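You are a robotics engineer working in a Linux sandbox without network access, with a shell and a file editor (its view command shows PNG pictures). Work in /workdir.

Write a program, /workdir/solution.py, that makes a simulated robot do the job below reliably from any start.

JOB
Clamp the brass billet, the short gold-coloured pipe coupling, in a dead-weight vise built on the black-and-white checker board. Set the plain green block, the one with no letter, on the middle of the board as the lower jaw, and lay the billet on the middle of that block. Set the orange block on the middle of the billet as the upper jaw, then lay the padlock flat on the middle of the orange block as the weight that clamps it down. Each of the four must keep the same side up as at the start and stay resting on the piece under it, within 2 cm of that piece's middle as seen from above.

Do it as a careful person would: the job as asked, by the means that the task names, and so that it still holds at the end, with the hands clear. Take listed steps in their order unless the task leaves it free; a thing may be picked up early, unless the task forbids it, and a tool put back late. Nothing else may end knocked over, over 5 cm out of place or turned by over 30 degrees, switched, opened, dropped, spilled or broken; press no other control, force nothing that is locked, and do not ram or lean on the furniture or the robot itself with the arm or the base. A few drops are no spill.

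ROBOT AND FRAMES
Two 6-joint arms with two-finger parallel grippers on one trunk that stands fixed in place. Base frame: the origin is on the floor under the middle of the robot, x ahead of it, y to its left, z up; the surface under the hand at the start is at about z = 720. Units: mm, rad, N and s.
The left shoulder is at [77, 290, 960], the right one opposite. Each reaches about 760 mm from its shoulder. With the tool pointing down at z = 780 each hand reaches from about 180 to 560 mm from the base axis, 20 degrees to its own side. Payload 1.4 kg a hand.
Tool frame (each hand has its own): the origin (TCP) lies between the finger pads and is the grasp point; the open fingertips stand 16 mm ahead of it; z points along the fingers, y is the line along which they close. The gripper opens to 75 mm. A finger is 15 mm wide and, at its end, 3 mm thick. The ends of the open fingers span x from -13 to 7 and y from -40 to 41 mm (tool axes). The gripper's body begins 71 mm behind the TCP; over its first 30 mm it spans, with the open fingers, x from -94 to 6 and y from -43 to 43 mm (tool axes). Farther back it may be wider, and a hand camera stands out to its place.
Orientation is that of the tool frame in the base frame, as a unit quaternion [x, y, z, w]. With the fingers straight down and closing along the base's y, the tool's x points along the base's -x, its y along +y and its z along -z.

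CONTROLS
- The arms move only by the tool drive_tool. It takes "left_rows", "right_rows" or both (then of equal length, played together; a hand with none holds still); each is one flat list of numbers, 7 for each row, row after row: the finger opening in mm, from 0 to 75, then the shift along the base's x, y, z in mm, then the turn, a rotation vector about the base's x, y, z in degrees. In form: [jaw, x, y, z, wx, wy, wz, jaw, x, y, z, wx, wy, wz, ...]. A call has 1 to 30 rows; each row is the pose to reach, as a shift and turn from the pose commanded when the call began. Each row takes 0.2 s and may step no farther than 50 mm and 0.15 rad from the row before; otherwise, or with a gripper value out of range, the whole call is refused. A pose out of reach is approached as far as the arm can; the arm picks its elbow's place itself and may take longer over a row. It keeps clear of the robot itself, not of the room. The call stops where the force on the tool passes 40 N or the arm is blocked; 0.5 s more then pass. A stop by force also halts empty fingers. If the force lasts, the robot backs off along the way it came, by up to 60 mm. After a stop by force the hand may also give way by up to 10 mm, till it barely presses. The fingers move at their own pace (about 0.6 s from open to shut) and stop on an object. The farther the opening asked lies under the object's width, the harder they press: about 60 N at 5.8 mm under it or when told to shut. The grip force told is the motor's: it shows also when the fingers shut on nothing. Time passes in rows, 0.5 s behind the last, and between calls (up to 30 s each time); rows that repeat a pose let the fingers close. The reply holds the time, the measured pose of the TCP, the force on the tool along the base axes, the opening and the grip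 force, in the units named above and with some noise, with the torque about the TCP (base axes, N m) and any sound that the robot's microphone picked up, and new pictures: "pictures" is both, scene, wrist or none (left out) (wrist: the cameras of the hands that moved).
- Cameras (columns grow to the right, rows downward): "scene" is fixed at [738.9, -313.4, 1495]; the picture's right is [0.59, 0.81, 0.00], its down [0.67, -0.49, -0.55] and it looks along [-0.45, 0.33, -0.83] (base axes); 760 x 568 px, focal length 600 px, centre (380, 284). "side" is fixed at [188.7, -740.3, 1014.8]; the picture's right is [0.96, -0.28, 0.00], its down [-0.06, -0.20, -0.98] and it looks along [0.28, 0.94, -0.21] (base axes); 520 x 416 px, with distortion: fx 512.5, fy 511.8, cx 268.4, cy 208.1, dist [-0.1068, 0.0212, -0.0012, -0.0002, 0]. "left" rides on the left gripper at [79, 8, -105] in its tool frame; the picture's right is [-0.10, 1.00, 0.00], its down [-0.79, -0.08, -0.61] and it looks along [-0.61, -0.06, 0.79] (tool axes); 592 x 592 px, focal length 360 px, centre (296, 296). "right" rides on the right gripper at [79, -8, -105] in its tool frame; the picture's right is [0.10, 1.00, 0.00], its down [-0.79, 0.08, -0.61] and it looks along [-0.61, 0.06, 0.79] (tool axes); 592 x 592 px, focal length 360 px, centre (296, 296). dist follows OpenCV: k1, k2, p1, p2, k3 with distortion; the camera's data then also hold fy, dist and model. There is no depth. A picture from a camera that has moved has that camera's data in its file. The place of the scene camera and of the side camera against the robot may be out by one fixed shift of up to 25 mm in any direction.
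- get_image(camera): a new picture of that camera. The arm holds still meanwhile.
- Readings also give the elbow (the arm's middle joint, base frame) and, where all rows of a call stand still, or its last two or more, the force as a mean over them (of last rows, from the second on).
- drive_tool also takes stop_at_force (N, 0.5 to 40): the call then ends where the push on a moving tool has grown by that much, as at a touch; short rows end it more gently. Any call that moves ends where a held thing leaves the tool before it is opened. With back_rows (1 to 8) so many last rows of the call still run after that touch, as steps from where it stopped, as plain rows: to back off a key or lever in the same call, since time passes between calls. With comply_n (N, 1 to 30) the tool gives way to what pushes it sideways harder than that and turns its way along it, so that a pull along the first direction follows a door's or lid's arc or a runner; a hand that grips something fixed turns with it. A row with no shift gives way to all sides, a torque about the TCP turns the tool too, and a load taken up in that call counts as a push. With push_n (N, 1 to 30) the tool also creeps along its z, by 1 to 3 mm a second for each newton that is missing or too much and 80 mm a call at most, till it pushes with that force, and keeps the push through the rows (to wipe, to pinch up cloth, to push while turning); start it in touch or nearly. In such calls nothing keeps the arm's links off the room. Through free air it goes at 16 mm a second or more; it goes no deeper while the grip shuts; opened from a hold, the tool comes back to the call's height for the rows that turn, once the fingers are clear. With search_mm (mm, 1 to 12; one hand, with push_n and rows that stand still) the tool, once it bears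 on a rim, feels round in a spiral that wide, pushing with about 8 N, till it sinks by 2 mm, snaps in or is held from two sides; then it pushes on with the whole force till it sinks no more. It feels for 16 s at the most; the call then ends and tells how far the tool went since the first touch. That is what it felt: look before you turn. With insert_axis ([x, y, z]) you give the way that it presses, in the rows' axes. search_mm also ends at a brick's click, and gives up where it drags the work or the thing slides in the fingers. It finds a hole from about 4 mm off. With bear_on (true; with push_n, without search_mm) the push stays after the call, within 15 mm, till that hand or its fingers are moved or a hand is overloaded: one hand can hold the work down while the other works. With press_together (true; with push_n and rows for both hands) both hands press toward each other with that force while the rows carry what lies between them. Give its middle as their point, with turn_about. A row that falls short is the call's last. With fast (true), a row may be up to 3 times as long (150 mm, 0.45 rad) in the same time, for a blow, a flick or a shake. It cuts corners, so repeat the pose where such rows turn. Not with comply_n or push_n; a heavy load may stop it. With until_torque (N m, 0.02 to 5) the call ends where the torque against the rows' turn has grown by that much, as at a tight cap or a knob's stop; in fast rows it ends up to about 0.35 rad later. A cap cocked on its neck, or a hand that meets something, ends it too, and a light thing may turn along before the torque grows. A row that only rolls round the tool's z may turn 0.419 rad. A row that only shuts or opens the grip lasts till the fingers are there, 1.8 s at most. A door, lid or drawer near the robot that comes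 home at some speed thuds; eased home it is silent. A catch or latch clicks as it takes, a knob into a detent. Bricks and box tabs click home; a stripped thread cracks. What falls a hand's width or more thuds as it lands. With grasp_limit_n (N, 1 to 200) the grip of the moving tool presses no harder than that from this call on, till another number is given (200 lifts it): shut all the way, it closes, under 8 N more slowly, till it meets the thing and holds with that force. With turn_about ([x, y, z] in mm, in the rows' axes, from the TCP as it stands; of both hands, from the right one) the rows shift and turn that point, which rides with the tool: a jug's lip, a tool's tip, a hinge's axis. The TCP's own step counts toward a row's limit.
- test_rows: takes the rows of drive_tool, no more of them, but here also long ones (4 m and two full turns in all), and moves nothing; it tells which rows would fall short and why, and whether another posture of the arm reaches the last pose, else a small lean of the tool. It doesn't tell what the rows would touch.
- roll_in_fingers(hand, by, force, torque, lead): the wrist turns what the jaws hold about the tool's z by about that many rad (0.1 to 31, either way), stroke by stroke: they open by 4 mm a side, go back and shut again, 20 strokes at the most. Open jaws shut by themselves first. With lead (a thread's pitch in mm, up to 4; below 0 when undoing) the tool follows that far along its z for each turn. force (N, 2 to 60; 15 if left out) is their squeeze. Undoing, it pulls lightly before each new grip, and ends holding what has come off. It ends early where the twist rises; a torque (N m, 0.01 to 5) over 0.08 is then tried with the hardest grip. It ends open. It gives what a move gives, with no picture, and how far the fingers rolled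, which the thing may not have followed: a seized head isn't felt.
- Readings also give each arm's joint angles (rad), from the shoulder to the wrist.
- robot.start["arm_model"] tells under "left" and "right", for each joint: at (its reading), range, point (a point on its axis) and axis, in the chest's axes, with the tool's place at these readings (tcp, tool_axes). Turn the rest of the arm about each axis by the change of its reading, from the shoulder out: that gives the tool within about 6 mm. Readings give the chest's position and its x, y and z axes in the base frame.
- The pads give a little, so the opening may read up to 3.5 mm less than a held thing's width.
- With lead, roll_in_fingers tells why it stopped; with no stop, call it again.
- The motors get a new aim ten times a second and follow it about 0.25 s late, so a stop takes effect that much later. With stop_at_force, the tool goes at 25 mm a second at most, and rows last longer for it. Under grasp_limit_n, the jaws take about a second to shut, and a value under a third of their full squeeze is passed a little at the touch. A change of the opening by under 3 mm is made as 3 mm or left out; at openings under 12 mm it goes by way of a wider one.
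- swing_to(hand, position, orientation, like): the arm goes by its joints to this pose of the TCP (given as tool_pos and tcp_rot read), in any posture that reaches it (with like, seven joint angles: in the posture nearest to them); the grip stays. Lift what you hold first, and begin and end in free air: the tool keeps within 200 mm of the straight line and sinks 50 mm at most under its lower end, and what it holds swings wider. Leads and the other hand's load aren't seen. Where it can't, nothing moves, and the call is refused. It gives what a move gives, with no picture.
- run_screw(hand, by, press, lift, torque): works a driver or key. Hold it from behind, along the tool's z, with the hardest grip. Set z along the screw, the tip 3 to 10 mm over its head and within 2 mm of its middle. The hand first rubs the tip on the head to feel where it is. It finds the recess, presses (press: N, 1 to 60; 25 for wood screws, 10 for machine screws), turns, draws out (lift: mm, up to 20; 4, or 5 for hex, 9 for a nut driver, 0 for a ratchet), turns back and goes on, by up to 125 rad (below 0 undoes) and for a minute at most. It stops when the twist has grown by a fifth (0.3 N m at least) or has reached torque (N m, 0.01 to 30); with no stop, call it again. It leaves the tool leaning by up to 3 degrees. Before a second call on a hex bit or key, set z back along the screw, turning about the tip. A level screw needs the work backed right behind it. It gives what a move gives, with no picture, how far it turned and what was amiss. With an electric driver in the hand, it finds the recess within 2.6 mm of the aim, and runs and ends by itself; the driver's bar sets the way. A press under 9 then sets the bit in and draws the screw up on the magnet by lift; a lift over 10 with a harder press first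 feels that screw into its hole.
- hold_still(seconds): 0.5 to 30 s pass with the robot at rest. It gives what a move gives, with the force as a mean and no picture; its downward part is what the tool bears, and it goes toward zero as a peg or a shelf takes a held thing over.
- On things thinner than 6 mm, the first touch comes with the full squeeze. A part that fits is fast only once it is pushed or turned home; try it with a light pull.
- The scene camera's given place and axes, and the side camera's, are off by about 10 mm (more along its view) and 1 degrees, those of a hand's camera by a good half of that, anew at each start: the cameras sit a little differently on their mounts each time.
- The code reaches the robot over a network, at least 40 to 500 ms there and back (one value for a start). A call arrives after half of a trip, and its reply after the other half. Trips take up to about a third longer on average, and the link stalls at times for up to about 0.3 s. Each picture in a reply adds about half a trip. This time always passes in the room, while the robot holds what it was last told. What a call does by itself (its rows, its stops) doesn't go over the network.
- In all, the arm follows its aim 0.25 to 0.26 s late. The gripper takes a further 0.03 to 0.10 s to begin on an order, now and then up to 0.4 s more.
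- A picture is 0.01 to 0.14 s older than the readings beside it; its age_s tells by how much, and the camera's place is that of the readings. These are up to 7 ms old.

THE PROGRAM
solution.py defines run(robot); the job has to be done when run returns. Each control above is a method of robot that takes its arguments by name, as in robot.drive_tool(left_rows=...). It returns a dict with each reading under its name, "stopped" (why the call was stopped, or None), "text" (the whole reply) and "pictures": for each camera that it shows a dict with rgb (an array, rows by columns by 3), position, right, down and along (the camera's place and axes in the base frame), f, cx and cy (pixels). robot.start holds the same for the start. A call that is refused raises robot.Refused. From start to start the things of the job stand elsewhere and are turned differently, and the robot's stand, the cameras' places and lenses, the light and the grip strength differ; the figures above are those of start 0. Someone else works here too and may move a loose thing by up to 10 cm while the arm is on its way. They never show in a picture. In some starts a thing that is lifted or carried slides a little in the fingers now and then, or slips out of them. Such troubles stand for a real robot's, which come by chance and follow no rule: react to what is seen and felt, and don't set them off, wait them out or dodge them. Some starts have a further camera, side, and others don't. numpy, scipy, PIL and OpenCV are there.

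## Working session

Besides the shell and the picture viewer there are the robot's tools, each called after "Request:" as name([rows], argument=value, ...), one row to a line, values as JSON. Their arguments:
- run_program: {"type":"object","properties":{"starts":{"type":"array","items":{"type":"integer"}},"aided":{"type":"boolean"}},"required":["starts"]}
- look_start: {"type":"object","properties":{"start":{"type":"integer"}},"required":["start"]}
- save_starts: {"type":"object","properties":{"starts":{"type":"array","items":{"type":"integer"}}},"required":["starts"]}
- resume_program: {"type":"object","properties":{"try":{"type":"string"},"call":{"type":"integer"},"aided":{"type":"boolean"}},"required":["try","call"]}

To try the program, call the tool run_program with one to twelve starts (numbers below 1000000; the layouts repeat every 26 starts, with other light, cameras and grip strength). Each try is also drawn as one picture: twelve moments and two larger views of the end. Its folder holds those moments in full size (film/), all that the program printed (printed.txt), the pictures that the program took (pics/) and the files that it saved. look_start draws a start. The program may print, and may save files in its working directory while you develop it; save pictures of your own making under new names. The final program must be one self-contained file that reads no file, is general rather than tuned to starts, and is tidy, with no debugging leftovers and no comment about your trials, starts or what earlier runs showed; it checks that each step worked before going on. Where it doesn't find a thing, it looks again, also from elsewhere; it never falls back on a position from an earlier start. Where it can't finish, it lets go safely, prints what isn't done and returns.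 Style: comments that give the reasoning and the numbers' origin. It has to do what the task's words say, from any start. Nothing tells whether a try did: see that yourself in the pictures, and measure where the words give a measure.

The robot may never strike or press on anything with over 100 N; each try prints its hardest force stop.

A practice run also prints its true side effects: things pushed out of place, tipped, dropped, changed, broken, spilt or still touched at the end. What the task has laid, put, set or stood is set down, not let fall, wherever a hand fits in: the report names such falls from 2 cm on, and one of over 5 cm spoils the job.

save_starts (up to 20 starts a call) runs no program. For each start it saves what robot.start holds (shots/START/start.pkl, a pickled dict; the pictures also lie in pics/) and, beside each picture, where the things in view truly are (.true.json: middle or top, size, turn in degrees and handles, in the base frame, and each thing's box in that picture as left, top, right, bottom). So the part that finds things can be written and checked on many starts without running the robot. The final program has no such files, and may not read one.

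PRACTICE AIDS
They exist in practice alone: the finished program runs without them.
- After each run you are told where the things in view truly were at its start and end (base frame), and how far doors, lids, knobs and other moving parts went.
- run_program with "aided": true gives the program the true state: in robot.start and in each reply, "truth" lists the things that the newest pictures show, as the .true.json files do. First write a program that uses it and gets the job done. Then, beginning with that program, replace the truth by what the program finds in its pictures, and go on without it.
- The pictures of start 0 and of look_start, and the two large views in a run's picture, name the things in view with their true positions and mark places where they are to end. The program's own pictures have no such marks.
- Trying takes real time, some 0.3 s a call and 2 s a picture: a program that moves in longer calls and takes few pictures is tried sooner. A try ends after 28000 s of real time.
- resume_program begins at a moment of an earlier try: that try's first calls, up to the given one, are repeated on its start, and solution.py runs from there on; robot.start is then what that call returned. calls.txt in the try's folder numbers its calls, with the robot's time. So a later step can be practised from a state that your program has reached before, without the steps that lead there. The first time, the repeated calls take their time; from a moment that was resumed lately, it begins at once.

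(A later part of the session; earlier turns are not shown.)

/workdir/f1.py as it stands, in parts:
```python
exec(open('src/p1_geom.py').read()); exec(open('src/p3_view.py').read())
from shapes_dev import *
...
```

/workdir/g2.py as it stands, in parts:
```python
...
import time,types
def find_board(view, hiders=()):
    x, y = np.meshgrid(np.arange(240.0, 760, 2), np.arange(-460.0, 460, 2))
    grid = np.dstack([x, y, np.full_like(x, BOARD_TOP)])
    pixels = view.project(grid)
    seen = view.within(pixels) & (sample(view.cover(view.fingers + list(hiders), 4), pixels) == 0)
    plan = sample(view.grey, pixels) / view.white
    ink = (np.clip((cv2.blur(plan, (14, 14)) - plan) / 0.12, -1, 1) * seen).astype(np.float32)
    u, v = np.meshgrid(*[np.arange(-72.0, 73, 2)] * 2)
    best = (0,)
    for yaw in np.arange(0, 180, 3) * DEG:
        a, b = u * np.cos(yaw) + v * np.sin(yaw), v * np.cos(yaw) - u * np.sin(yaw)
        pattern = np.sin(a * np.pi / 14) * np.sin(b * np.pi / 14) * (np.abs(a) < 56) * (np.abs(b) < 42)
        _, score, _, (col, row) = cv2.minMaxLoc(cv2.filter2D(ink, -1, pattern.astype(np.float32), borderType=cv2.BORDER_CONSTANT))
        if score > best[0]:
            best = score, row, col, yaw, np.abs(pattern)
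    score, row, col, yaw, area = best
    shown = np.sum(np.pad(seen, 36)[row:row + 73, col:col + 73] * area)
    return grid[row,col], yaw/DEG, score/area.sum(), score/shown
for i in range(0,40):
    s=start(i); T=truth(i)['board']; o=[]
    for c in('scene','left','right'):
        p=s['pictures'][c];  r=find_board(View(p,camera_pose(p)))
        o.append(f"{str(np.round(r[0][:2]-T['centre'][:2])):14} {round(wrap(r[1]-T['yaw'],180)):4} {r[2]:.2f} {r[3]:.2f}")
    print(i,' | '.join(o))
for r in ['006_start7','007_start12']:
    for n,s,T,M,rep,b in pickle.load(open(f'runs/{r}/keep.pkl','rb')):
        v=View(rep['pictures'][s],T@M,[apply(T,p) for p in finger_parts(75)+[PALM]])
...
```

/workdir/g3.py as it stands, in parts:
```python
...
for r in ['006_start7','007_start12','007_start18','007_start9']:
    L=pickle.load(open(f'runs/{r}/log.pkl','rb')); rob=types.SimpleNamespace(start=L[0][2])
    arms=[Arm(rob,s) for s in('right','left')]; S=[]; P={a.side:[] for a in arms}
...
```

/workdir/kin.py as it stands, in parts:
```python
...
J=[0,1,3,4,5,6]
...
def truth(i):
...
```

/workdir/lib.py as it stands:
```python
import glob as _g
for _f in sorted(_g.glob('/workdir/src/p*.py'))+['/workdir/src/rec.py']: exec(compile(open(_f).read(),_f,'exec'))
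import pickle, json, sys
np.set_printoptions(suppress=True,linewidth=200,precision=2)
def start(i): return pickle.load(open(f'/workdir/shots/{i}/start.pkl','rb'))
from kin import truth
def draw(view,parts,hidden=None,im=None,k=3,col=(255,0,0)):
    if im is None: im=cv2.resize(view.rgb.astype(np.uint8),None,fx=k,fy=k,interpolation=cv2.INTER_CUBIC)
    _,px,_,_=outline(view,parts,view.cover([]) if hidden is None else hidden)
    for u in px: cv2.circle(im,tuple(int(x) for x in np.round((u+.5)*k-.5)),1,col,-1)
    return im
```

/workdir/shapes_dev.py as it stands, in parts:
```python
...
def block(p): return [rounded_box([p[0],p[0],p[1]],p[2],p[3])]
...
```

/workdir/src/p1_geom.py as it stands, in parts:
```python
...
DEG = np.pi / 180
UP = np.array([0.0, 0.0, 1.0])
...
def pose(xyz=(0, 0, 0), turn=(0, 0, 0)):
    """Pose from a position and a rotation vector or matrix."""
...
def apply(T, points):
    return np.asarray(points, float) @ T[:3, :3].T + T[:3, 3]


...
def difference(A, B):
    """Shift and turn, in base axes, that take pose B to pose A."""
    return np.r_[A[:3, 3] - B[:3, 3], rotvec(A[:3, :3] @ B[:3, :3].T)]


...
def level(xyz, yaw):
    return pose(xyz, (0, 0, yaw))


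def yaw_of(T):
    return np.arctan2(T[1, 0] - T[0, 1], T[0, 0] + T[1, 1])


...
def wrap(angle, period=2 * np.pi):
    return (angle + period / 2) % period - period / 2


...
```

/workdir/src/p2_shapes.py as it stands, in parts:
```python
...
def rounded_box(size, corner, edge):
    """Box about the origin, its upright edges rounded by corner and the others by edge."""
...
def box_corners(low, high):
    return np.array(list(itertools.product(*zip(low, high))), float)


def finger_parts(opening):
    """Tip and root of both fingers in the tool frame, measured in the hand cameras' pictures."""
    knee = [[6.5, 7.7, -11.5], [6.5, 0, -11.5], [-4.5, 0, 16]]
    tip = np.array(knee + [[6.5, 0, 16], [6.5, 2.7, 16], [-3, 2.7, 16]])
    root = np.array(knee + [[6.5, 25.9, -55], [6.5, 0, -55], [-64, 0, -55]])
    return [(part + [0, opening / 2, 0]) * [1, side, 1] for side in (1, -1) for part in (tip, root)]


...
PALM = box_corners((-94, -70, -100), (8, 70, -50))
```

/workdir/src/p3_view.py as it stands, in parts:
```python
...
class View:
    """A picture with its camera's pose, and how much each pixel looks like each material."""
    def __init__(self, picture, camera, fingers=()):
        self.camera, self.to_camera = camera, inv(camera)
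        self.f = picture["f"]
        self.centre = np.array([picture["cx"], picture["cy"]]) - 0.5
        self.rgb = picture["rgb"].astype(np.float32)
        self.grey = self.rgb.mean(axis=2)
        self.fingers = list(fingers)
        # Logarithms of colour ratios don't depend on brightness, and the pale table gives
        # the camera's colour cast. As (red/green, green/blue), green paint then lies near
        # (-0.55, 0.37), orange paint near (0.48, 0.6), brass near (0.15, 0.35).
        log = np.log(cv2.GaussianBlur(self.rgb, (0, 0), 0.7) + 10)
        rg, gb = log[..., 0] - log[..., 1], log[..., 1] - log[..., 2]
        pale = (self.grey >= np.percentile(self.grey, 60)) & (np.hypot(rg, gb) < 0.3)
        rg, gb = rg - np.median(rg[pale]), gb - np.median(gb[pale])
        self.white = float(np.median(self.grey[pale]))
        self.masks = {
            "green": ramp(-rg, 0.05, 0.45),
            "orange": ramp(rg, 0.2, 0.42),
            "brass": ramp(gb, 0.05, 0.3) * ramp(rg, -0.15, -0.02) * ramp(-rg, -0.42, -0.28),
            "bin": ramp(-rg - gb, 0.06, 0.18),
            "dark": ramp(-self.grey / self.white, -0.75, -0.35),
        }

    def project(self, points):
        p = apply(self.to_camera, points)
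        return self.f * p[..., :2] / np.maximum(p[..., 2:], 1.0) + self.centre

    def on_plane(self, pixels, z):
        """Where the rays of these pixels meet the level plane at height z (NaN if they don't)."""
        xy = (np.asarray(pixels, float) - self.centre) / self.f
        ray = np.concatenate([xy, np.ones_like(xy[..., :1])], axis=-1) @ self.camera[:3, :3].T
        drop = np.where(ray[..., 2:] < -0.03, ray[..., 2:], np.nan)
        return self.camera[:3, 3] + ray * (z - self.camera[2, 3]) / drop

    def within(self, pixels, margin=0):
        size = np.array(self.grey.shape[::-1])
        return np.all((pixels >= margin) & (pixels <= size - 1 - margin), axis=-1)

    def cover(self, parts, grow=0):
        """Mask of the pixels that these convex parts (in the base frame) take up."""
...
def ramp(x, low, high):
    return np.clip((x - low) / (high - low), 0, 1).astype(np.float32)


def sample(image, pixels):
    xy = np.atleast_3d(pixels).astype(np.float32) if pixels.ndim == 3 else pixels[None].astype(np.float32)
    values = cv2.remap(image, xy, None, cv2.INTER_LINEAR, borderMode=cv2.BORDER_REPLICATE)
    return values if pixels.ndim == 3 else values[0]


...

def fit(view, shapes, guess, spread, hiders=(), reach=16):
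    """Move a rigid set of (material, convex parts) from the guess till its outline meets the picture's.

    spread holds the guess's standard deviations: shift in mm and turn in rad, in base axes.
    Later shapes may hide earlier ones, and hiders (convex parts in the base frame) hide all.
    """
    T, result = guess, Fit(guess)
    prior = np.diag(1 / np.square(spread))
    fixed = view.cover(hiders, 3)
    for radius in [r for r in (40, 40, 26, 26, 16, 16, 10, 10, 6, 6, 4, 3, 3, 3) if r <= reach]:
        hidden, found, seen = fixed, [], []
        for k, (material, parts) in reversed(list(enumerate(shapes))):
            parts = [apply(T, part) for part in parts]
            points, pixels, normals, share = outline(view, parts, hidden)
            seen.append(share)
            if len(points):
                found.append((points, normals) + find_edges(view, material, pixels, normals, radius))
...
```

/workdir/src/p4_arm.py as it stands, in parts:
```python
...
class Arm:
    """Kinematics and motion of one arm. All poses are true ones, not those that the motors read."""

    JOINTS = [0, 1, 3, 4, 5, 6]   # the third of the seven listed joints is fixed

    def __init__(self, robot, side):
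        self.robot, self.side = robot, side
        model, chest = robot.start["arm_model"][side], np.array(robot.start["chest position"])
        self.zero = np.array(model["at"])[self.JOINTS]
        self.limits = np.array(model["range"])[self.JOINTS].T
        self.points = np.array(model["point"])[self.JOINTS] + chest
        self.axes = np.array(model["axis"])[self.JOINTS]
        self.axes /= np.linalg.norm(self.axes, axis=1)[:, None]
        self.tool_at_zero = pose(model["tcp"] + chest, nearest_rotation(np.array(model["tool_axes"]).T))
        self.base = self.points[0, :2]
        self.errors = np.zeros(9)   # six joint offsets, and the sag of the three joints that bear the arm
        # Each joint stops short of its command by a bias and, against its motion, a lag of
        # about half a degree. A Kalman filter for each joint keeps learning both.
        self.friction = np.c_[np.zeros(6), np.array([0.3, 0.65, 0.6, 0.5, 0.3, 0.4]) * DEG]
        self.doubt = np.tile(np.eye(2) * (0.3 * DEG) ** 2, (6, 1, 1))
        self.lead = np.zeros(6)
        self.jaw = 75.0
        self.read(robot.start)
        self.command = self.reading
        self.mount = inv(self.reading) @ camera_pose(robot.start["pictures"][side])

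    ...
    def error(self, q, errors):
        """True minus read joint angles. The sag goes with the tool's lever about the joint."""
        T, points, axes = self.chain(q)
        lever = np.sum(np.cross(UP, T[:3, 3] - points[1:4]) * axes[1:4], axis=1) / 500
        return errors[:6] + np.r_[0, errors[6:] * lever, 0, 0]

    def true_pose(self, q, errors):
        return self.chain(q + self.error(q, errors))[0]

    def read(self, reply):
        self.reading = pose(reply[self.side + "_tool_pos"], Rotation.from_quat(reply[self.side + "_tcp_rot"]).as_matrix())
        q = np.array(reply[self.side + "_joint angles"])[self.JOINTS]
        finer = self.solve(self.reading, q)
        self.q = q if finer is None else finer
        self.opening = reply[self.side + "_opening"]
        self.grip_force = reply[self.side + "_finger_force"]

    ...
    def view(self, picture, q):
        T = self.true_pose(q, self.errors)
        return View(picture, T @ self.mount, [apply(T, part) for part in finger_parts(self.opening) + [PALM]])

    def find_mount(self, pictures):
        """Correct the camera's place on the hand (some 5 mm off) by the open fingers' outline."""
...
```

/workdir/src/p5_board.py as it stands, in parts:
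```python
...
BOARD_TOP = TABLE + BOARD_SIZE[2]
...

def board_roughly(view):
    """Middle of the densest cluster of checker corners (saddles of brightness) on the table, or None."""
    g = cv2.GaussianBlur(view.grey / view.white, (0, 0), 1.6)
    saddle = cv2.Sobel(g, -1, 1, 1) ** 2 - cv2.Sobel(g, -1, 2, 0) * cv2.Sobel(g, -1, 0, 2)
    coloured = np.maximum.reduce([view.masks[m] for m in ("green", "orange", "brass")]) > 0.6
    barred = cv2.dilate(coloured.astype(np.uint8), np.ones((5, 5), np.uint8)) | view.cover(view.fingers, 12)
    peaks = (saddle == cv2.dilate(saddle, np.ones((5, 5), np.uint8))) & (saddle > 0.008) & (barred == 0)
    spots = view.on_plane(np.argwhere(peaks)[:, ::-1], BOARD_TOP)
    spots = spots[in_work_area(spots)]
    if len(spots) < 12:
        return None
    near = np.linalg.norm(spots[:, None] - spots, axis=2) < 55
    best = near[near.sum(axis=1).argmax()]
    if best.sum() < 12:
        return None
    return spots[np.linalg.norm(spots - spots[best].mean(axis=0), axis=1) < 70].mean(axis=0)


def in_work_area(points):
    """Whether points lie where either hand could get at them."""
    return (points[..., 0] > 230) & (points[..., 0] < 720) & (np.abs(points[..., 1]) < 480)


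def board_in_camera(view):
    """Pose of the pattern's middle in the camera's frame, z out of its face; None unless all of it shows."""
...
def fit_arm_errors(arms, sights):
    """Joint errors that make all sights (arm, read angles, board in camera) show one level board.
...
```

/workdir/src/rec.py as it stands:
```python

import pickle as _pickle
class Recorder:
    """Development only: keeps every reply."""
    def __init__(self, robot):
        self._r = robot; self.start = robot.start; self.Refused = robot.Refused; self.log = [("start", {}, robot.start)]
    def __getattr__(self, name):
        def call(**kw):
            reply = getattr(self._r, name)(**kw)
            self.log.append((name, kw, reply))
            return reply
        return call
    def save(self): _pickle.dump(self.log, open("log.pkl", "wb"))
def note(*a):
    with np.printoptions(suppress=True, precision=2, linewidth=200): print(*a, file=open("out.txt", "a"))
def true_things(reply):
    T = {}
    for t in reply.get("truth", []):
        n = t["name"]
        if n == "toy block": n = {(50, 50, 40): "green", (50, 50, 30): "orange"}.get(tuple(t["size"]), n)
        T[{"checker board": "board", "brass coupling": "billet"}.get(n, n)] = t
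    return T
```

```bash
cd /workdir; python3 - <<'E'
import re
s=open('src/p5_board.py').read()
a=s.index('def board_roughly'); b=s.index('def in_work_area')
s=s[:a]+'''def find_board(view, hiders=()):
    """The board's pose (of its top's middle), or None, by matching the pattern in a plan view of 2 mm a pixel.

    hiders are convex parts that cover some of it; half of the pattern has to show.
    """
    x, y = np.meshgrid(np.arange(240.0, 760, 2), np.arange(-460.0, 460, 2))
    grid = np.dstack([x, y, np.full_like(x, BOARD_TOP)])
    pixels = view.project(grid)
    seen = view.within(pixels) & (sample(view.cover(view.fingers + list(hiders), 4), pixels) == 0)
    plan = sample(view.grey, pixels) / view.white
    ink = (np.clip((cv2.blur(plan, (14, 14)) - plan) / 0.12, -1, 1) * seen).astype(np.float32)
    u, v = np.meshgrid(*[np.arange(-72, 73, 2, dtype=np.float32)] * 2)
    best = (-np.inf,)
    for yaw in np.arange(0, 180, 3) * DEG:
        a, b = u * np.cos(yaw) + v * np.sin(yaw), v * np.cos(yaw) - u * np.sin(yaw)
        pattern = np.sin(a * np.pi / 14) * np.sin(b * np.pi / 14) * (np.abs(a) < 56) * (np.abs(b) < 42)
        _, score, _, (col, row) = cv2.minMaxLoc(cv2.filter2D(ink, -1, pattern, borderType=cv2.BORDER_CONSTANT))
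        if score > best[0]:
            best = score, row, col, yaw, np.abs(pattern)
    score, row, col, yaw, weight = best
    shown = np.sum(np.pad(seen, 36)[row:row + 73, col:col + 73] * weight)
    # A true match has over 0.9 of the score that the squares in view can give, one a square off about 0.7.
    return level(grid[row, col], yaw) if score > max(0.45 * weight.sum(), 0.75 * shown) else None


'''+s[b:]
open('src/p5_board.py','w').write(s)

s=open('src/p2_shapes.py').read()
s+='''def hex_nut(y0, y1, flats, chamfer):
    """Hexagon along y with a corner up, its corners turned off at both ends."""
    a = np.arange(24) * np.pi / 12
    r = flats / 2 / np.cos(a % (np.pi / 3) - np.pi / 6)
    cut = chamfer * (r - r.min()) / np.ptp(r)
    rings = [(y0 + 0 * a, r.min()), (y0 + cut, r), (y1 - cut, r), (y1 + 0 * a, r.min())]
    return np.concatenate([np.c_[k * np.sin(a), y, k * np.cos(a)] for y, k in rings])


def tube(y0, y1, radius):
    a = np.arange(24) * np.pi / 12
    return np.concatenate([np.c_[radius * np.sin(a), y + 0 * a, radius * np.cos(a)] for y in (y0, y1)])


class Piece:
    """One of the four. Its origin is its balance point, at half height; the fingers close along its y.

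    parts is what shows in its material's colour, low and high bound all of it, and that
    outline repeats when it is turned by period.
    """

    def __init__(self, name, material, parts, low, high, period):
        self.name, self.material, self.parts, self.period = name, material, parts, period
        self.box = box_corners(low, high)
        self.width, self.height = high[1] - low[1], high[2] - low[2]
        self.shape = (material, parts)

    def at(self, T):
        return [apply(T, part) for part in self.parts]


# Sizes as measured in the hand cameras' pictures, with the board's squares for scale.
GREEN = Piece("green block", "green", [rounded_box((50, 50, 40), 5, 4.5)], (-25, -25, -20), (25, 25, 20), np.pi / 2)
BILLET = Piece("billet", "brass", [hex_nut(10.6, 26, 26.8, 1.2), hex_nut(-26, -10.6, 26.8, 1.2),
                                   hex_nut(-3.4, 3.4, 24.1, 0.7), tube(-10.6, 10.6, 10.6)],
               (-15.5, -26, -13.5), (15.5, 26, 13.5), np.pi)
ORANGE = Piece("orange block", "orange", [rounded_box((50, 50, 30), 5, 4.5)], (-25, -25, -15), (25, 25, 15), np.pi / 2)
# The steel shackle sticks out along x, and draws the balance point 3 mm out of the brass body's middle.
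PADLOCK = Piece("padlock", "brass", [rounded_box((36, 40, 15.3), 4.4, 2) - [3, 0, 0]], (-21, -20, -7.6), (41, 20, 7.6), np.pi)
SHACKLE = np.array([[28 + 10 * np.cos(a), 10 * np.sin(a), 0] for a in np.linspace(-2, 2, 15)])
PIECES = [GREEN, BILLET, ORANGE, PADLOCK]


'''
open('src/p2_shapes.py','w').write(s)

s=open('src/p3_view.py').read()
s=s.replace('''"bin": ramp(-rg - gb, 0.06, 0.18),''','''"bin": ramp(-rg - gb, 0.06, 0.18) * (self.grey > 0.3 * self.white),''')
s=s.replace('def fit(view, shapes, guess, spread, hiders=(), reach=16):','def fit(view, shapes, guess, spread, hiders=(), reach=16, axes=np.eye(3)):')
s=s.replace("shift in mm and turn in rad, in base axes.","shift in mm and turn in rad, along the given axes.")
s=s.replace("    prior = np.diag(1 / np.square(spread))\n","    both = np.kron(np.eye(2), axes)\n    prior = both @ np.diag(1 / np.square(spread)) @ both.T\n")
open('src/p3_view.py','w').write(s)

s=open('src/p4_arm.py').read()
s=s.replace('''the third of the seven listed joints is fixed
''','''the third of the seven listed joints is fixed
    # The two joints that gravity doesn't hold to one side have play: the link trails the motor by this much.
    PLAY = np.array([0.19, 0, 0, 0, 0, 0.09]) * DEG
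''')
s=s.replace("self.q = q if finer is None else finer","self.q = (q if finer is None else finer) - self.PLAY * self.lead")
s=s.replace("np.array([0.3, 0.65, 0.6, 0.5, 0.3, 0.4]) * DEG]","np.array([0.3, 0.65, 0.6, 0.5, 0.3, 0.4]) * DEG + self.PLAY]")
open('src/p4_arm.py','w').write(s)
E
cat > g7.py <<'E'
from lib import *
import time
def search(view,piece,z):
    mask=((view.masks[piece.material]>0.4)&(view.cover(view.fingers,3)==0)).astype(np.uint8)
    mask=cv2.morphologyEx(cv2.morphologyEx(mask,cv2.MORPH_OPEN,np.ones((2,2),np.uint8)),cv2.MORPH_CLOSE,np.ones((7,7),np.uint8))
    n,labels,stats,middles=cv2.connectedComponentsWithStats(mask); out=[]
    for k in range(1,n):
        spot=view.on_plane(middles[k],z+piece.height/2)
        if stats[k,4]<100 or not in_work_area(spot): continue
        blob=labels==k; G=[]
        for yaw in np.arange(0,piece.period,15*DEG):
            T=level(spot,yaw); c=view.cover(piece.at(T))>0
            G.append(((c&blob).sum()/(c|blob).sum(),T))
        iou,T=max(G,key=lambda g:g[0])
        if iou<0.35: continue
        f=fit(view,[piece.shape],T,[10,10,3,.5*DEG,.5*DEG,10*DEG],view.fingers,10)
        c=view.cover(piece.at(f.T))>0
        out.append((f,iou,(c&blob).sum()/(c|blob).sum()))
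    return out
names={'green':GREEN,'orange':ORANGE,'billet':BILLET,'padlock':PADLOCK}
for r in ['006_start7','007_start12','007_start18','007_start9']:
    Tt=truth(int(r.split('start')[1]))
    for n,s,T,M,rep,b in pickle.load(open(f'runs/{r}/keep.pkl','rb')):
        v=View(rep['pictures'][s],T@M,[apply(T,p) for p in finger_parts(75)+[PALM]]); t=time.time(); o=[]
        for nm,P in names.items():
            for f,i0,i1 in search(v,P,720):
                near=min(names,key=lambda k:np.linalg.norm(f.T[:2,3]-Tt[k]['centre'][:2])); d=np.linalg.norm(f.T[:2,3]-Tt[near]['centre'][:2])
                o.append(f"{nm if near==nm and d<35 else '**'+nm.upper()+'@'+near+str(round(d))} s{f.seen:.2f} m{f.match:.2f} i{i1:.2f} z{f.T[2,3]-720-P.height/2:.1f}")
        print(r[-2:],n,round(time.time()-t,1),' | '.join(o))
E
python3 g7.py
```

```text
t7 survey 0.0 
t7 survey 0.0 orange s0.96 m1.00 i0.93 z-5.2
t7 billet 0.0 green s0.52 m0.98 i0.97 z-1.0 | orange s0.65 m0.50 i0.62 z-0.6 | billet s1.00 m0.80 i0.93 z-1.2 | **PADLOCK@billet20 s1.00 m0.20 i0.59 z-1.3
t7 billet 0.0 green s0.84 m0.87 i0.90 z-1.2 | orange s1.00 m0.97 i0.91 z-1.5 | billet s1.00 m0.89 i0.94 z-1.8 | **PADLOCK@billet15 s1.00 m0.18 i0.58 z0.8
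t7 billet 0.0 green s0.67 m1.00 i0.72 z-1.3 | orange s0.66 m0.41 i0.47 z-0.4 | billet s1.00 m0.90 i0.87 z-1.3 | **PADLOCK@billet9 s1.00 m0.24 i0.57 z-0.2
t7 billet 0.0 green s1.00 m1.00 i0.94 z-1.3 | orange s1.00 m0.98 i0.90 z-1.0 | billet s1.00 m0.93 i0.92 z-1.6 | **PADLOCK@billet21 s1.00 m0.34 i0.63 z-4.1
t7 padlock 0.0 **BILLET@padlock11 s1.00 m0.10 i0.58 z0.2 | padlock s1.00 m0.87 i0.91 z-3.6
t7 padlock 0.1 **BILLET@padlock11 s1.00 m0.14 i0.57 z2.9 | billet s0.87 m0.73 i0.58 z-3.3 | padlock s1.00 m0.77 i0.92 z-3.5 | **PADLOCK@billet12 s0.76 m0.29 i0.45 z0.5
t7 padlock 0.1 orange s1.00 m1.00 i0.84 z-3.3 | **BILLET@padlock14 s1.00 m0.15 i0.60 z0.1 | billet s1.00 m0.81 i0.88 z-1.7 | padlock s1.00 m0.91 i0.93 z-2.6 | **PADLOCK@billet12 s1.00 m0.42 i0.64 z-0.6
t7 padlock 0.1 orange s1.00 m0.98 i0.86 z-2.2 | **BILLET@padlock20 s1.00 m0.13 i0.55 z0.9 | billet s1.00 m0.86 i0.87 z-2.7 | padlock s1.00 m0.91 i0.92 z-4.4 | **PADLOCK@billet26 s1.00 m0.43 i0.67 z0.3
t7 green 0.0 green s1.00 m1.00 i0.96 z-3.1 | orange s0.60 m0.42 i0.65 z-3.4 | billet s1.00 m0.69 i0.77 z-2.2 | **PADLOCK@billet20 s1.00 m0.44 i0.64 z0.5
t7 green 0.0 green s1.00 m1.00 i0.97 z-3.1 | **BILLET@padlock24 s0.60 m0.25 i0.42 z0.2 | padlock s0.37 m0.95 i0.89 z0.6
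t7 green 0.0 green s1.00 m0.99 i0.97 z-2.7 | orange s1.00 m0.99 i0.92 z-3.4 | billet s1.00 m0.85 i0.96 z-2.9 | **PADLOCK@billet16 s1.00 m0.30 i0.66 z1.8
t7 green 0.1 green s1.00 m0.99 i0.97 z-3.4 | orange s0.95 m0.49 i0.83 z-1.2 | billet s0.70 m0.96 i0.53 z-2.4 | **BILLET@padlock44 s0.59 m0.22 i0.54 z-3.0 | **PADLOCK@billet12 s0.77 m0.47 i0.48 z1.0 | padlock s0.60 m0.63 i0.79 z-0.7
12 survey 0.0 orange s0.88 m1.00 i0.92 z-2.1 | billet s1.00 m0.87 i0.91 z-2.1 | **PADLOCK@billet8 s1.00 m0.21 i0.64 z0.2
12 survey 0.0 orange s1.00 m1.00 i0.92 z-5.6 | billet s0.89 m0.88 i0.92 z-3.6 | **PADLOCK@billet9 s0.69 m0.28 i0.64 z0.4
12 billet 0.0 orange s0.89 m0.90 i0.92 z0.4 | billet s1.00 m0.88 i0.76 z0.5 | **PADLOCK@billet8 s1.00 m0.21 i0.59 z-2.2
12 billet 0.0 green s0.53 m0.01 i0.36 z0.1 | orange s0.82 m0.95 i0.90 z-0.8 | billet s1.00 m0.92 i0.87 z-1.3 | **PADLOCK@billet9 s1.00 m0.11 i0.56 z-0.8
12 billet 0.0 green s1.00 m0.86 i0.90 z1.5 | orange s0.80 m0.42 i0.82 z0.1 | billet s1.00 m0.86 i0.86 z0.5 | **PADLOCK@billet11 s1.00 m0.22 i0.60 z-0.4
12 billet 0.0 orange s0.85 m1.00 i0.90 z1.4 | billet s1.00 m0.94 i0.93 z0.2 | **PADLOCK@billet3 s1.00 m0.35 i0.64 z-3.1
12 padlock 0.0 **BILLET@padlock32 s1.00 m0.11 i0.58 z1.1 | billet s0.58 m0.26 i0.58 z-0.3 | padlock s1.00 m0.93 i0.93 z-0.6 | **PADLOCK@billet7 s0.53 m0.67 i0.84 z-2.0
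12 padlock 0.0 **BILLET@padlock32 s1.00 m0.09 i0.57 z0.6 | billet s0.59 m0.25 i0.40 z0.6 | padlock s1.00 m0.84 i0.93 z-2.1 | **PADLOCK@billet17 s0.64 m0.21 i0.42 z-0.3
12 padlock 0.1 orange s0.61 m1.00 i0.71 z0.5 | **BILLET@padlock30 s1.00 m0.13 i0.61 z-0.8 | billet s1.00 m0.89 i0.85 z-0.1 | padlock s1.00 m0.90 i0.94 z-0.0 | **PADLOCK@billet10 s1.00 m0.27 i0.59 z0.6
12 padlock 0.1 orange s0.88 m0.94 i0.87 z-1.1 | **BILLET@padlock40 s1.00 m0.11 i0.56 z3.8 | billet s0.89 m0.90 i0.84 z-0.7 | padlock s1.00 m0.93 i0.92 z-0.7 | **PADLOCK@billet18 s1.00 m0.46 i0.69 z1.5
12 green 0.1 green s1.00 m1.00 i0.97 z-2.4 | **BILLET@padlock24 s1.00 m0.36 i0.61 z1.7 | **PADLOCK@billet12 s0.68 m0.26 i0.42 z-0.2 | padlock s1.00 m0.73 i0.73 z0.8
12 green 0.1 green s1.00 m1.00 i0.97 z-2.0 | orange s0.62 m1.00 i0.64 z-0.8 | billet s1.00 m0.69 i0.74 z-1.5 | **BILLET@padlock24 s0.67 m0.27 i0.55 z1.8 | **PADLOCK@billet6 s1.00 m0.33 i0.63 z-0.3 | padlock s0.70 m0.74 i0.78 z1.5
12 green 0.0 green s1.00 m1.00 i0.97 z-2.7 | orange s1.00 m0.98 i0.90 z-4.9 | billet s0.69 m0.15 i0.46 z-1.6 | **PADLOCK@billet15 s0.55 m0.76 i0.57 z0.1
12 green 0.1 green s1.00 m1.00 i0.97 z-2.8 | orange s1.00 m1.00 i0.91 z-4.9 | billet s1.00 m0.83 i0.91 z-2.7 | **BILLET@padlock43 s1.00 m0.34 i0.60 z1.2 | **PADLOCK@billet14 s1.00 m0.62 i0.68 z0.1 | padlock s1.00 m0.74 i0.81 z-0.7
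18 survey 0.0 orange s1.00 m1.00 i0.92 z-2.8
18 survey 0.0 orange s1.00 m1.00 i0.93 z-4.5
18 billet 0.0 green s1.00 m0.99 i0.98 z0.5 | orange s1.00 m1.00 i0.94 z0.3 | billet s1.00 m0.96 i0.89 z0.6 | **PADLOCK@billet7 s1.00 m0.38 i0.59 z-1.2
18 billet 0.0 green s0.85 m0.25 i0.77 z1.1 | orange s0.61 m0.12 i0.36 z-1.1 | billet s1.00 m0.88 i0.87 z0.5 | **PADLOCK@billet14 s1.00 m0.18 i0.57 z-0.2
18 billet 0.0 green s0.79 m0.97 i0.86 z0.1 | orange s1.00 m1.00 i0.96 z-0.5 | billet s1.00 m0.90 i0.84 z-0.4 | **PADLOCK@billet13 s1.00 m0.19 i0.54 z0.8
18 billet 0.0 green s0.89 m0.94 i0.87 z1.3 | orange s0.74 m0.31 i0.46 z-0.5 | billet s1.00 m0.80 i0.84 z-0.1 | **PADLOCK@billet20 s1.00 m0.29 i0.62 z-3.0
18 padlock 0.0 **BILLET@padlock27 s1.00 m0.11 i0.58 z0.7 | padlock s1.00 m0.93 i0.92 z-1.4
18 padlock 0.0 **BILLET@padlock23 s1.00 m0.12 i0.58 z0.5 | billet s0.68 m0.80 i0.79 z-1.1 | padlock s1.00 m0.82 i0.92 z-1.8 | **PADLOCK@billet7 s0.68 m0.36 i0.62 z0.1
18 padlock 0.0 orange s1.00 m0.87 i0.89 z-0.8 | **BILLET@padlock23 s1.00 m0.16 i0.62 z-0.9 | padlock s1.00 m0.94 i0.93 z-1.2 | **PADLOCK@billet11 s0.43 m0.63 i0.35 z-0.4
18 padlock 0.0 **BILLET@padlock32 s1.00 m0.14 i0.56 z3.9 | billet s0.71 m0.89 i0.87 z0.0 | padlock s1.00 m0.92 i0.90 z-1.0 | **PADLOCK@billet22 s0.75 m0.55 i0.70 z0.2
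18 green 0.0 green s1.00 m0.98 i0.95 z-3.2 | orange s0.78 m0.90 i0.86 z-3.5 | billet s1.00 m0.76 i0.84 z-2.4 | **PADLOCK@billet4 s1.00 m0.30 i0.67 z1.1
18 green 0.1 green s1.00 m1.00 i0.97 z-3.8 | orange s0.42 m1.00 i0.69 z0.6 | billet s0.68 m0.85 i0.59 z-3.1 | **BILLET@padlock48 s0.67 m0.24 i0.49 z-2.3 | **PADLOCK@billet18 s0.81 m0.26 i0.63 z-0.4 | padlock s0.47 m1.00 i0.92 z-0.1
18 green 0.0 green s1.00 m0.97 i0.98 z-2.3 | orange s1.00 m1.00 i0.92 z-3.0 | billet s1.00 m0.80 i0.83 z-2.2 | **PADLOCK@billet7 s1.00 m0.29 i0.63 z0.3
18 green 0.1 green s1.00 m0.99 i0.96 z-2.3 | orange s0.71 m1.00 i0.78 z-2.9 | billet s0.89 m0.75 i0.68 z-2.0 | **BILLET@padlock43 s0.63 m0.31 i0.61 z1.1 | **PADLOCK@billet7 s0.90 m0.51 i0.61 z-3.4 | padlock s0.58 m1.00 i0.90 z-1.1
t9 survey 0.0 billet s0.54 m0.22 i0.61 z-0.2 | **PADLOCK@billet23 s0.58 m0.14 i0.52 z0.6
t9 survey 0.0 billet s0.89 m0.83 i0.92 z-3.2 | **PADLOCK@billet15 s0.68 m0.34 i0.65 z0.0
t9 billet 0.0 billet s1.00 m0.87 i0.94 z0.9 | **PADLOCK@billet17 s1.00 m0.28 i0.59 z-0.2
t9 billet 0.0 orange s0.53 m1.00 i0.96 z0.9 | billet s1.00 m0.84 i0.93 z0.8 | **PADLOCK@billet17 s1.00 m0.19 i0.60 z-0.7
t9 billet 0.0 green s0.64 m0.70 i0.92 z2.4 | billet s1.00 m0.95 i0.87 z0.2 | **PADLOCK@billet23 s1.00 m0.18 i0.59 z-2.5
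t9 billet 0.0 orange s0.48 m1.00 i0.94 z-0.1 | billet s1.00 m0.94 i0.94 z0.4 | **PADLOCK@billet28 s1.00 m0.28 i0.64 z-3.7
t9 padlock 0.0 **BILLET@padlock19 s1.00 m0.16 i0.56 z1.0 | billet s0.66 m0.36 i0.77 z-0.8 | padlock s1.00 m0.86 i0.92 z-2.3 | **PADLOCK@billet18 s0.74 m0.54 i0.84 z-0.3
t9 padlock 0.0 **BILLET@padlock12 s1.00 m0.14 i0.58 z2.8 | padlock s1.00 m0.87 i0.92 z-2.4
t9 padlock 0.0 **BILLET@padlock12 s1.00 m0.14 i0.62 z-0.6 | billet s1.00 m0.85 i0.90 z-0.3 | padlock s1.00 m0.93 i0.94 z-1.2 | **PADLOCK@billet26 s1.00 m0.47 i0.67 z-0.6
t9 padlock 0.0 orange s0.47 m0.53 i0.79 z0.6 | **BILLET@padlock19 s1.00 m0.14 i0.58 z1.9 | padlock s1.00 m0.98 i0.90 z-1.6
t9 green 0.1 green s1.00 m0.92 i0.97 z-4.0 | orange s1.00 m1.00 i0.96 z-4.5 | **BILLET@padlock24 s1.00 m0.43 i0.59 z1.6 | padlock s1.00 m0.74 i0.75 z-0.8
t9 green 0.1 green s1.00 m0.99 i0.97 z-4.0 | orange s0.84 m1.00 i0.79 z-4.8 | billet s1.00 m0.72 i0.93 z-2.8 | **BILLET@padlock22 s0.72 m0.34 i0.58 z2.0 | **PADLOCK@billet8 s1.00 m0.47 i0.65 z-0.9 | padlock s0.67 m0.84 i0.72 z-1.2
t9 green 0.0 green s1.00 m0.98 i0.97 z-3.0 | orange s1.00 m0.60 i0.67 z-4.1
t9 green 0.1 green s1.00 m0.92 i0.98 z-3.4 | orange s0.93 m0.74 i0.74 z-4.0 | billet s1.00 m0.81 i0.88 z-2.8 | **BILLET@padlock44 s1.00 m0.34 i0.57 z0.5 | **PADLOCK@billet12 s1.00 m0.55 i0.69 z0.6 | padlock s1.00 m0.78 i0.77 z-0.9
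t9 orange 0.1 green s1.00 m0.96 i0.98 z-4.3 | orange s1.00 m0.88 i0.95 z-4.4 | billet s1.00 m0.35 i0.54 z-0.2 | **PADLOCK@billet17 s1.00 m0.33 i0.56 z1.4
t9 orange 0.0 green s0.67 m0.99 i0.99 z-3.0 | orange s1.00 m1.00 i0.96 z-4.2 | billet s0.82 m0.21 i0.48 z0.7 | **PADLOCK@billet24 s0.82 m0.29 i0.64 z-0.6
t9 orange 0.1 green s0.59 m0.56 i0.90 z-3.4 | orange s1.00 m1.00 i0.96 z-4.2 | billet s1.00 m0.81 i0.95 z-3.9 | **PADLOCK@billet11 s1.00 m0.36 i0.68 z-1.3
t9 orange 0.1 green s0.75 m0.94 i0.99 z-3.3 | orange s1.00 m0.87 i0.92 z-3.6 | billet s0.71 m0.88 i0.62 z-1.9 | **PADLOCK@billet19 s0.84 m0.44 i0.75 z0.5
```

```bash
cd /workdir; cat > g5.py <<'E'
from lib import *
import types,os
D=[]
for r in ['006_start7','007_start12','007_start18','007_start9']:
    L=pickle.load(open(f'runs/{r}/log.pkl','rb')); rob=types.SimpleNamespace(start=L[0][2])
    arms=[Arm(rob,s) for s in('right','left')]; S=[]; P={a.side:[] for a in arms}; V=[]
    for k,(n,kw,rep) in enumerate(L[1:]):
        for a in arms:
            if a.side+'_rows' in kw:
                q0=a.q+a.PLAY*a.lead; l=a.lead; a.lead=0*l; a.read(rep); a.lead=np.clip(l+(a.q-q0)/(0.1*DEG),-1,1); a.read(rep)
                if a.side in rep['pictures']:
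                    v=a.view(rep['pictures'][a.side],a.q); B=board_in_camera(v); P[a.side].append(rep['pictures'][a.side])
                    if B is not None: S.append((arms.index(a),a.q,B,len(P[a.side]),a.lead.copy()))
                    V.append((arms.index(a),a.q,rep['pictures'][a.side]))
    for a in arms: m=a.mount; a.find_mount(P[a.side][:6]); a.robot=None; print(a.side,difference(a.mount,m)*[1,1,1,57,57,57],a.axes.ravel(),a.points.ravel())
    D.append((arms,S)); 
    E,b,mis=fit_arm_errors(arms,[(arms[s[0]],s[1],s[2]) for s in S if s[3]<=6]); print(E/DEG)
    for i,q,B,k,_ in S:
        a=arms[i]; e=E[i]; T=a.true_pose(q,e[:9])@a.mount@pose(turn=e[9:])@B
        print('     ',a.side,k,T[:3,3]-b[:3,3],T[:2,2]/DEG,np.linalg.norm(B[:3,3]).round())
pickle.dump(D,open('g5.pkl','wb'))
E
python3 g5.py
```

```text
right [-0.36  1.12  6.83  0.28  0.27 -0.4 ] [ 0.    0.    1.   -0.38  0.92  0.   -0.38  0.92  0.   -0.38  0.92  0.   -0.92 -0.38 -0.   -0.    0.01 -1.  ] [  59.9 -300.2  919.2   78.4 -292.5  960.1  177.3 -251.3 1201.4  406.5 -155.8 1157.1  443.1 -140.6 1083.2  406.6 -155.6 1047.8]
left [-0.42  2.01 -0.33 -0.17  0.34 -0.05] [ 0.    0.   -1.    0.19  0.98  0.    0.19  0.98  0.    0.19  0.98  0.    0.98 -0.19  0.   -0.   -0.01  1.  ] [  59.9  299.8  919.2   79.5  296.   960.1  163.2  279.9 1210.   410.9  232.4 1210.8  449.9  224.9 1136.9  411.2  232.5 1101.5]
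[[ 0.71  0.01 -0.27 -2.38  1.94  0.41 -0.04  0.25  0.33 -0.24  0.06 -0.27]
 [-0.47  1.06 -1.69 -0.5  -0.03  2.03 -0.22  0.37  0.72 -0.23  0.09  0.27]]
      right 1 [ 0.19 -0.29 -0.58] [ 0.02 -0.07] 409.0
      right 2 [ 0.22  0.24 -0.39] [ 0.09 -0.08] 328.0
      right 3 [ 0.43 -0.88 -0.35] [0.11 0.01] 419.0
      right 4 [ 0.63 -0.24 -0.33] [-0.08 -0.12] 423.0
      right 5 [-0.03  0.3   0.14] [ 0.08 -0.03] 343.0
      right 6 [-1.42  0.22  1.53] [ 0.03 -0.09] 425.0
      right 7 [ 1.13 -1.47 -0.88] [0.09 0.11] 471.0
      left 1 [-0.19  0.11 -1.98] [-0.07  0.08] 418.0
      left 2 [-0.08 -0.21 -1.12] [-0.15  0.  ] 335.0
      left 3 [0.27 0.75 0.43] [0.03 0.26] 423.0
      left 4 [ 1.05  0.28 -0.59] [0.02 0.37] 431.0
      left 5 [-0.3   0.43  1.01] [ 0.17 -0.15] 347.0
      left 6 [-0.77 -0.7   2.04] [0.3  0.04] 432.0
      left 7 [-2.21  3.37 -2.25] [0.36 0.02] 478.0
right [ 8.97 -5.68 -3.88  0.02 -0.14 -0.29] [ 0.    0.    1.   -0.51  0.86  0.   -0.51  0.86  0.   -0.51  0.86  0.   -0.86 -0.51 -0.01  0.01 -0.   -1.  ] [  59.9 -300.1  919.2   77.1 -289.9  960.1  135.6 -255.6 1215.2  351.  -128.9 1249.5  385.5 -108.7 1175.8  351.7 -128.7 1140.2]
left [ 0.1   4.92 -0.31 -0.5   0.08  0.26] [ 0.    0.   -1.    0.48  0.88  0.    0.48  0.88  0.    0.48  0.88  0.    0.88 -0.48  0.01 -0.01 -0.    1.  ] [  59.9  299.9  919.2   77.4  290.3  960.1  122.4  265.7 1219.1  343.7  144.7 1225.2  378.7  125.6 1151.4  344.3  144.6 1115.9]
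[[-0.18  0.71 -0.39  3.09  0.19 -1.75 -0.08  0.03 -0.21 -0.2  -0.12 -0.23]
 [ 0.35  0.69 -0.48  1.45  0.11 -3.35 -0.31  0.41  0.44 -0.1   0.14  0.32]]
      right 1 [-0.42 -0.39 -0.06] [0.16 0.01] 424.0
      right 2 [ 0.2   0.35 -0.09] [-0.07 -0.01] 343.0
      right 3 [-0.17  0.1   0.2 ] [-0.  0.] 345.0
      right 4 [ 0.38 -0.4   0.41] [ 0.06 -0.07] 431.0
      right 5 [ 0.5  -0.13 -0.28] [-0.04  0.16] 339.0
      right 6 [-0.5  -0.05 -0.05] [ 0.09 -0.26] 420.0
      right 7 [ 0.66 -0.03 -0.62] [-0.03 -0.05] 464.0
      left 1 [-0.54 -0.64 -1.1 ] [0.2  0.18] 397.0
      left 2 [0.3  0.65 0.45] [ 0.04 -0.14] 399.0
      left 3 [-0.16  0.4   0.15] [-0.17 -0.08] 406.0
      left 4 [ 0.58 -0.06  0.44] [-0.15 -0.  ] 406.0
      left 5 [ 0.29  0.42 -0.45] [-0.05  0.01] 412.0
      left 6 [-0.46 -0.23  0.31] [0.23 0.32] 414.0
      right 13 [-2.1   0.11 -1.31] [ 0.13 -0.04] 328.0
right [-1.47 -1.93  9.35  0.18  0.01  0.08] [ 0.    0.    1.   -0.34  0.94  0.   -0.34  0.94  0.   -0.34  0.94  0.   -0.94 -0.34 -0.01  0.    0.01 -1.  ] [  59.9 -300.   919.1   78.7 -293.1  960.   164.9 -261.4 1207.5  397.  -176.1 1157.7  434.6 -162.4 1083.9  397.6 -175.7 1048.4]
left [-5.56 -0.61  0.27 -0.01 -0.05  0.09] [ 0.    0.   -1.    0.48  0.88  0.    0.48  0.88  0.    0.48  0.88  0.    0.88 -0.48  0.01 -0.01  0.    1.  ] [  59.9  300.   919.1   77.4  290.3  960.   124.   264.6 1218.6  344.8  142.8 1211.8  380.3  123.3 1138.3  346.3  142.3 1102.5]
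[[ 1.67 -0.39  0.12  0.13  0.21 -4.12  0.38  0.34  0.26 -0.05 -0.11 -0.42]
 [-1.26  1.25 -0.52  4.04  0.84 -1.5  -0.08  0.26  0.37 -0.16  0.03  0.35]]
      right 1 [ 0.22 -0.03 -1.4 ] [ 0.11 -0.1 ] 386.0
      right 2 [ 0.91 -0.72 -0.53] [ 0.01 -0.21] 389.0
      right 3 [ 0.2  -0.2   0.37] [-0.06 -0.13] 316.0
      right 4 [-0.53  0.3   0.11] [ 0.15 -0.03] 394.0
      right 5 [-0.2  -0.08  0.22] [0.01 0.13] 320.0
      right 6 [-0.55  0.14  1.29] [ 0.01 -0.17] 401.0
      right 7 [ 0.7  -0.88 -0.24] [0.05 0.04] 426.0
      left 1 [ 0.13 -0.01 -2.37] [0.04 0.28] 414.0
      left 3 [0.37 0.89 0.  ] [0.04 0.13] 406.0
      left 4 [0.55 0.57 0.46] [-0.02  0.09] 411.0
      left 5 [ 0.24 -0.76 -0.22] [ 0.04 -0.02] 327.0
      left 6 [-1.34 -0.1   2.03] [0.22 0.02] 399.0
      right 13 [ 0.12 -0.29 -0.93] [-0.11  0.17] 320.0
right [ 5.93 -6.37 -7.48 -0.45  0.18  0.29] [ 0.    0.    1.   -0.55  0.83  0.   -0.55  0.83  0.   -0.55  0.83  0.   -0.83 -0.55  0.01 -0.01  0.   -1.  ] [  60.2 -300.   919.1   76.9 -288.9  960.   152.6 -238.8 1207.9  361.9 -100.3 1182.3  394.5  -78.8 1108.1  361.2 -100.5 1073. ]
left [ 1.08 -0.6   4.69  0.5   0.1  -0.12] [ 0.    0.   -1.    0.35  0.94  0.    0.35  0.94  0.    0.35  0.94  0.    0.94 -0.35  0.   -0.    0.01  1.  ] [  60.2  300.   919.1   78.9  293.   960.   162.9  261.5 1208.3  399.   173.1 1200.8  436.2  159.2 1127.   399.3  172.8 1091.5]
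[[ 0.19  0.33 -1.2  -1.32 -2.6   1.23  0.13  0.34  0.33 -0.35 -0.21 -0.23]
 [-1.64  0.49  0.22  0.54 -0.43 -2.18 -0.2   0.05  0.05 -0.14 -0.06  0.09]]
      right 1 [-0.6   0.78 -0.18] [0.13 0.16] 405.0
      right 2 [-0.09 -0.2   0.12] [-0.21  0.06] 403.0
      right 3 [ 1.58 -0.34 -0.5 ] [-0.01  0.15] 322.0
      right 4 [-0.62  0.89 -1.09] [-0.02 -0.17] 403.0
      right 5 [-0.25 -1.19  0.1 ] [ 0.05 -0.25] 406.0
      right 6 [ 0.01 -0.1   1.07] [ 0.1  -0.22] 404.0
      left 1 [-0.08  0.1  -1.24] [0.02 0.12] 396.0
      left 2 [ 0.02 -0.3  -0.02] [ 0.07 -0.  ] 313.0
      left 3 [0.44 0.43 0.68] [-0.07 -0.03] 386.0
      left 4 [0.53 0.1  0.07] [-0.02  0.18] 389.0
      left 5 [-0.46  0.31  0.34] [ 0.14 -0.1 ] 384.0
      left 6 [-0.47 -0.49  0.25] [ 0.04 -0.02] 381.0
      right 13 [ 0.89  2.99 -1.68] [ 0.01 -0.16] 305.0
```

```bash
cd /workdir; cat > g6.py <<'E'
from lib import *
from scipy.linalg import block_diag
D=pickle.load(open('g5.pkl','rb'))
base=[fit_arm_errors(arms,[(arms[s[0]],s[1],s[2]) for s in S]) for arms,S in D]
def chain(a,q,ins):
    # ins[j]: small pose put in before joint j, in that link's canonical axes
    T,P,A=a.chain(q); h=A[1]*np.sign(A[1][1]); fw=np.cross(h,UP); F=np.c_[fw,h*(1 if a.side=='right' else -1),UP]
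    for j in range(5,-1,-1):
        if np.any(ins[j]):
            m=1 if a.side=='right' else -1
            G=F if j else np.diag([1,m,1.])
            T=pose(P[j]+G@ins[j][:3]*100,m*G@ins[j][3:])@pose(-P[j])@T
    return T
def solve(extra,n,sig):
    rowsA=[];rowsB=[];rr=[]
    for (arms,S),(E,b,mis) in zip(D,base):
        x0=np.r_[b[:2,3],yaw_of(b),E.ravel()]
        def res(x,y):
            out=[]
            for i,q,B,k,sg in S:
                a=arms[i]; e=x[3+12*i:15+12*i]; T=extra(a,i,q+a.error(q,e[:9]),sg,y)@a.mount@pose(turn=e[9:])@B
                out.append(np.r_[T[:3,3]-[x[0],x[1],730],np.r_[T[:2,2],wrap(yaw_of(T)-x[2],np.pi)]/(.2*DEG)])
            return np.r_[np.ravel(out),x[3:]/np.tile(np.r_[[2.5]*6,[1.]*3,[.3]*3]*DEG,2)]
        y0=np.zeros(n); r0=res(x0,y0)
        rowsA.append(np.array([(res(x0+1e-5*e,y0)-r0)/1e-5 for e in np.eye(len(x0))]).T)
        rowsB.append(np.array([(res(x0,y0+1e-5*e)-r0)/1e-5 for e in np.eye(n)]).T); rr.append(r0)
    return block_diag(*rowsA),np.vstack(rowsB),np.concatenate(rr)
def f(a,i,q,sg,y):
    m=1-2*i
    return chain(a,q+y[42:48]*sg+y[48:54]*(q-[0,.7,1.4,.7,1.57,0]),y[:36].reshape(6,6))@pose(y[36:39]*100*[1,m,1],y[39:42]*[m,1,m])
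A,B,r=solve(f,54,1)
names=[f'j{j}{c}' for j in range(6) for c in 'x y z rx ry rz'.split()]+['t'+c for c in 'x y z rx ry rz'.split()]+[f'play{j}' for j in range(6)]+[f'gain{j}' for j in range(6)]
print(r@r,len(r)); sel=[]
for it in range(5):
    R=[]
    for k in range(54):
        c=sel+[k]; J=np.block([[A,B[:,c]],[np.zeros((len(c),A.shape[1])),np.eye(len(c))/0.05]]); rr=np.r_[r,np.zeros(len(c))]
        x=np.linalg.lstsq(J,-rr,rcond=None)[0]; R.append((np.sum((J@x+rr)**2),k,x[-len(c):]))
    R.sort(key=lambda t:t[0]); print([(round(c),names[k],round(x[-1]*100,2)) for c,k,x in R[:7]]); sel.append(R[0][1])
E
python3 g6.py
```

```text
180.53656788506854 420
[(123, 'j0ry', np.float64(-1.65)), (138, 'j0rx', np.float64(-0.97)), (169, 'play2', np.float64(0.1)), (170, 'play1', np.float64(-0.11)), (171, 'j1rx', np.float64(-0.73)), (171, 'trx', np.float64(0.58)), (172, 'trz', np.float64(-2.46))]
[(109, 'play4', np.float64(-0.14)), (116, 'play1', np.float64(-0.09)), (118, 'j0rx', np.float64(-0.42)), (119, 'play2', np.float64(0.06)), (119, 'play0', np.float64(0.06)), (121, 'trz', np.float64(-1.14)), (121, 'gain4', np.float64(-0.26))]
[(104, 'play1', np.float64(-0.08)), (107, 'play2', np.float64(0.04)), (107, 'j1ry', np.float64(1.79)), (108, 'play5', np.float64(0.06)), (108, 'trz', np.float64(-0.91)), (108, 'j0rx', np.float64(-0.2)), (108, 'j0y', np.float64(0.69))]
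[(103, 'play5', np.float64(0.06)), (103, 'j1ry', np.float64(1.51)), (103, 'trz', np.float64(-0.82)), (103, 'j0rx', np.float64(-0.18)), (103, 'play0', np.float64(-0.03)), (103, 'j3x', np.float64(-0.71)), (103, 'j1x', np.float64(-0.71))]
[(102, 'j1ry', np.float64(1.55)), (102, 'trz', np.float64(-0.79)), (102, 'gain4', np.float64(-0.18)), (102, 'j0rx', np.float64(-0.15)), (102, 'gain5', np.float64(-0.06)), (102, 'j3x', np.float64(-0.66)), (102, 'j1x', np.float64(-0.66))]
```

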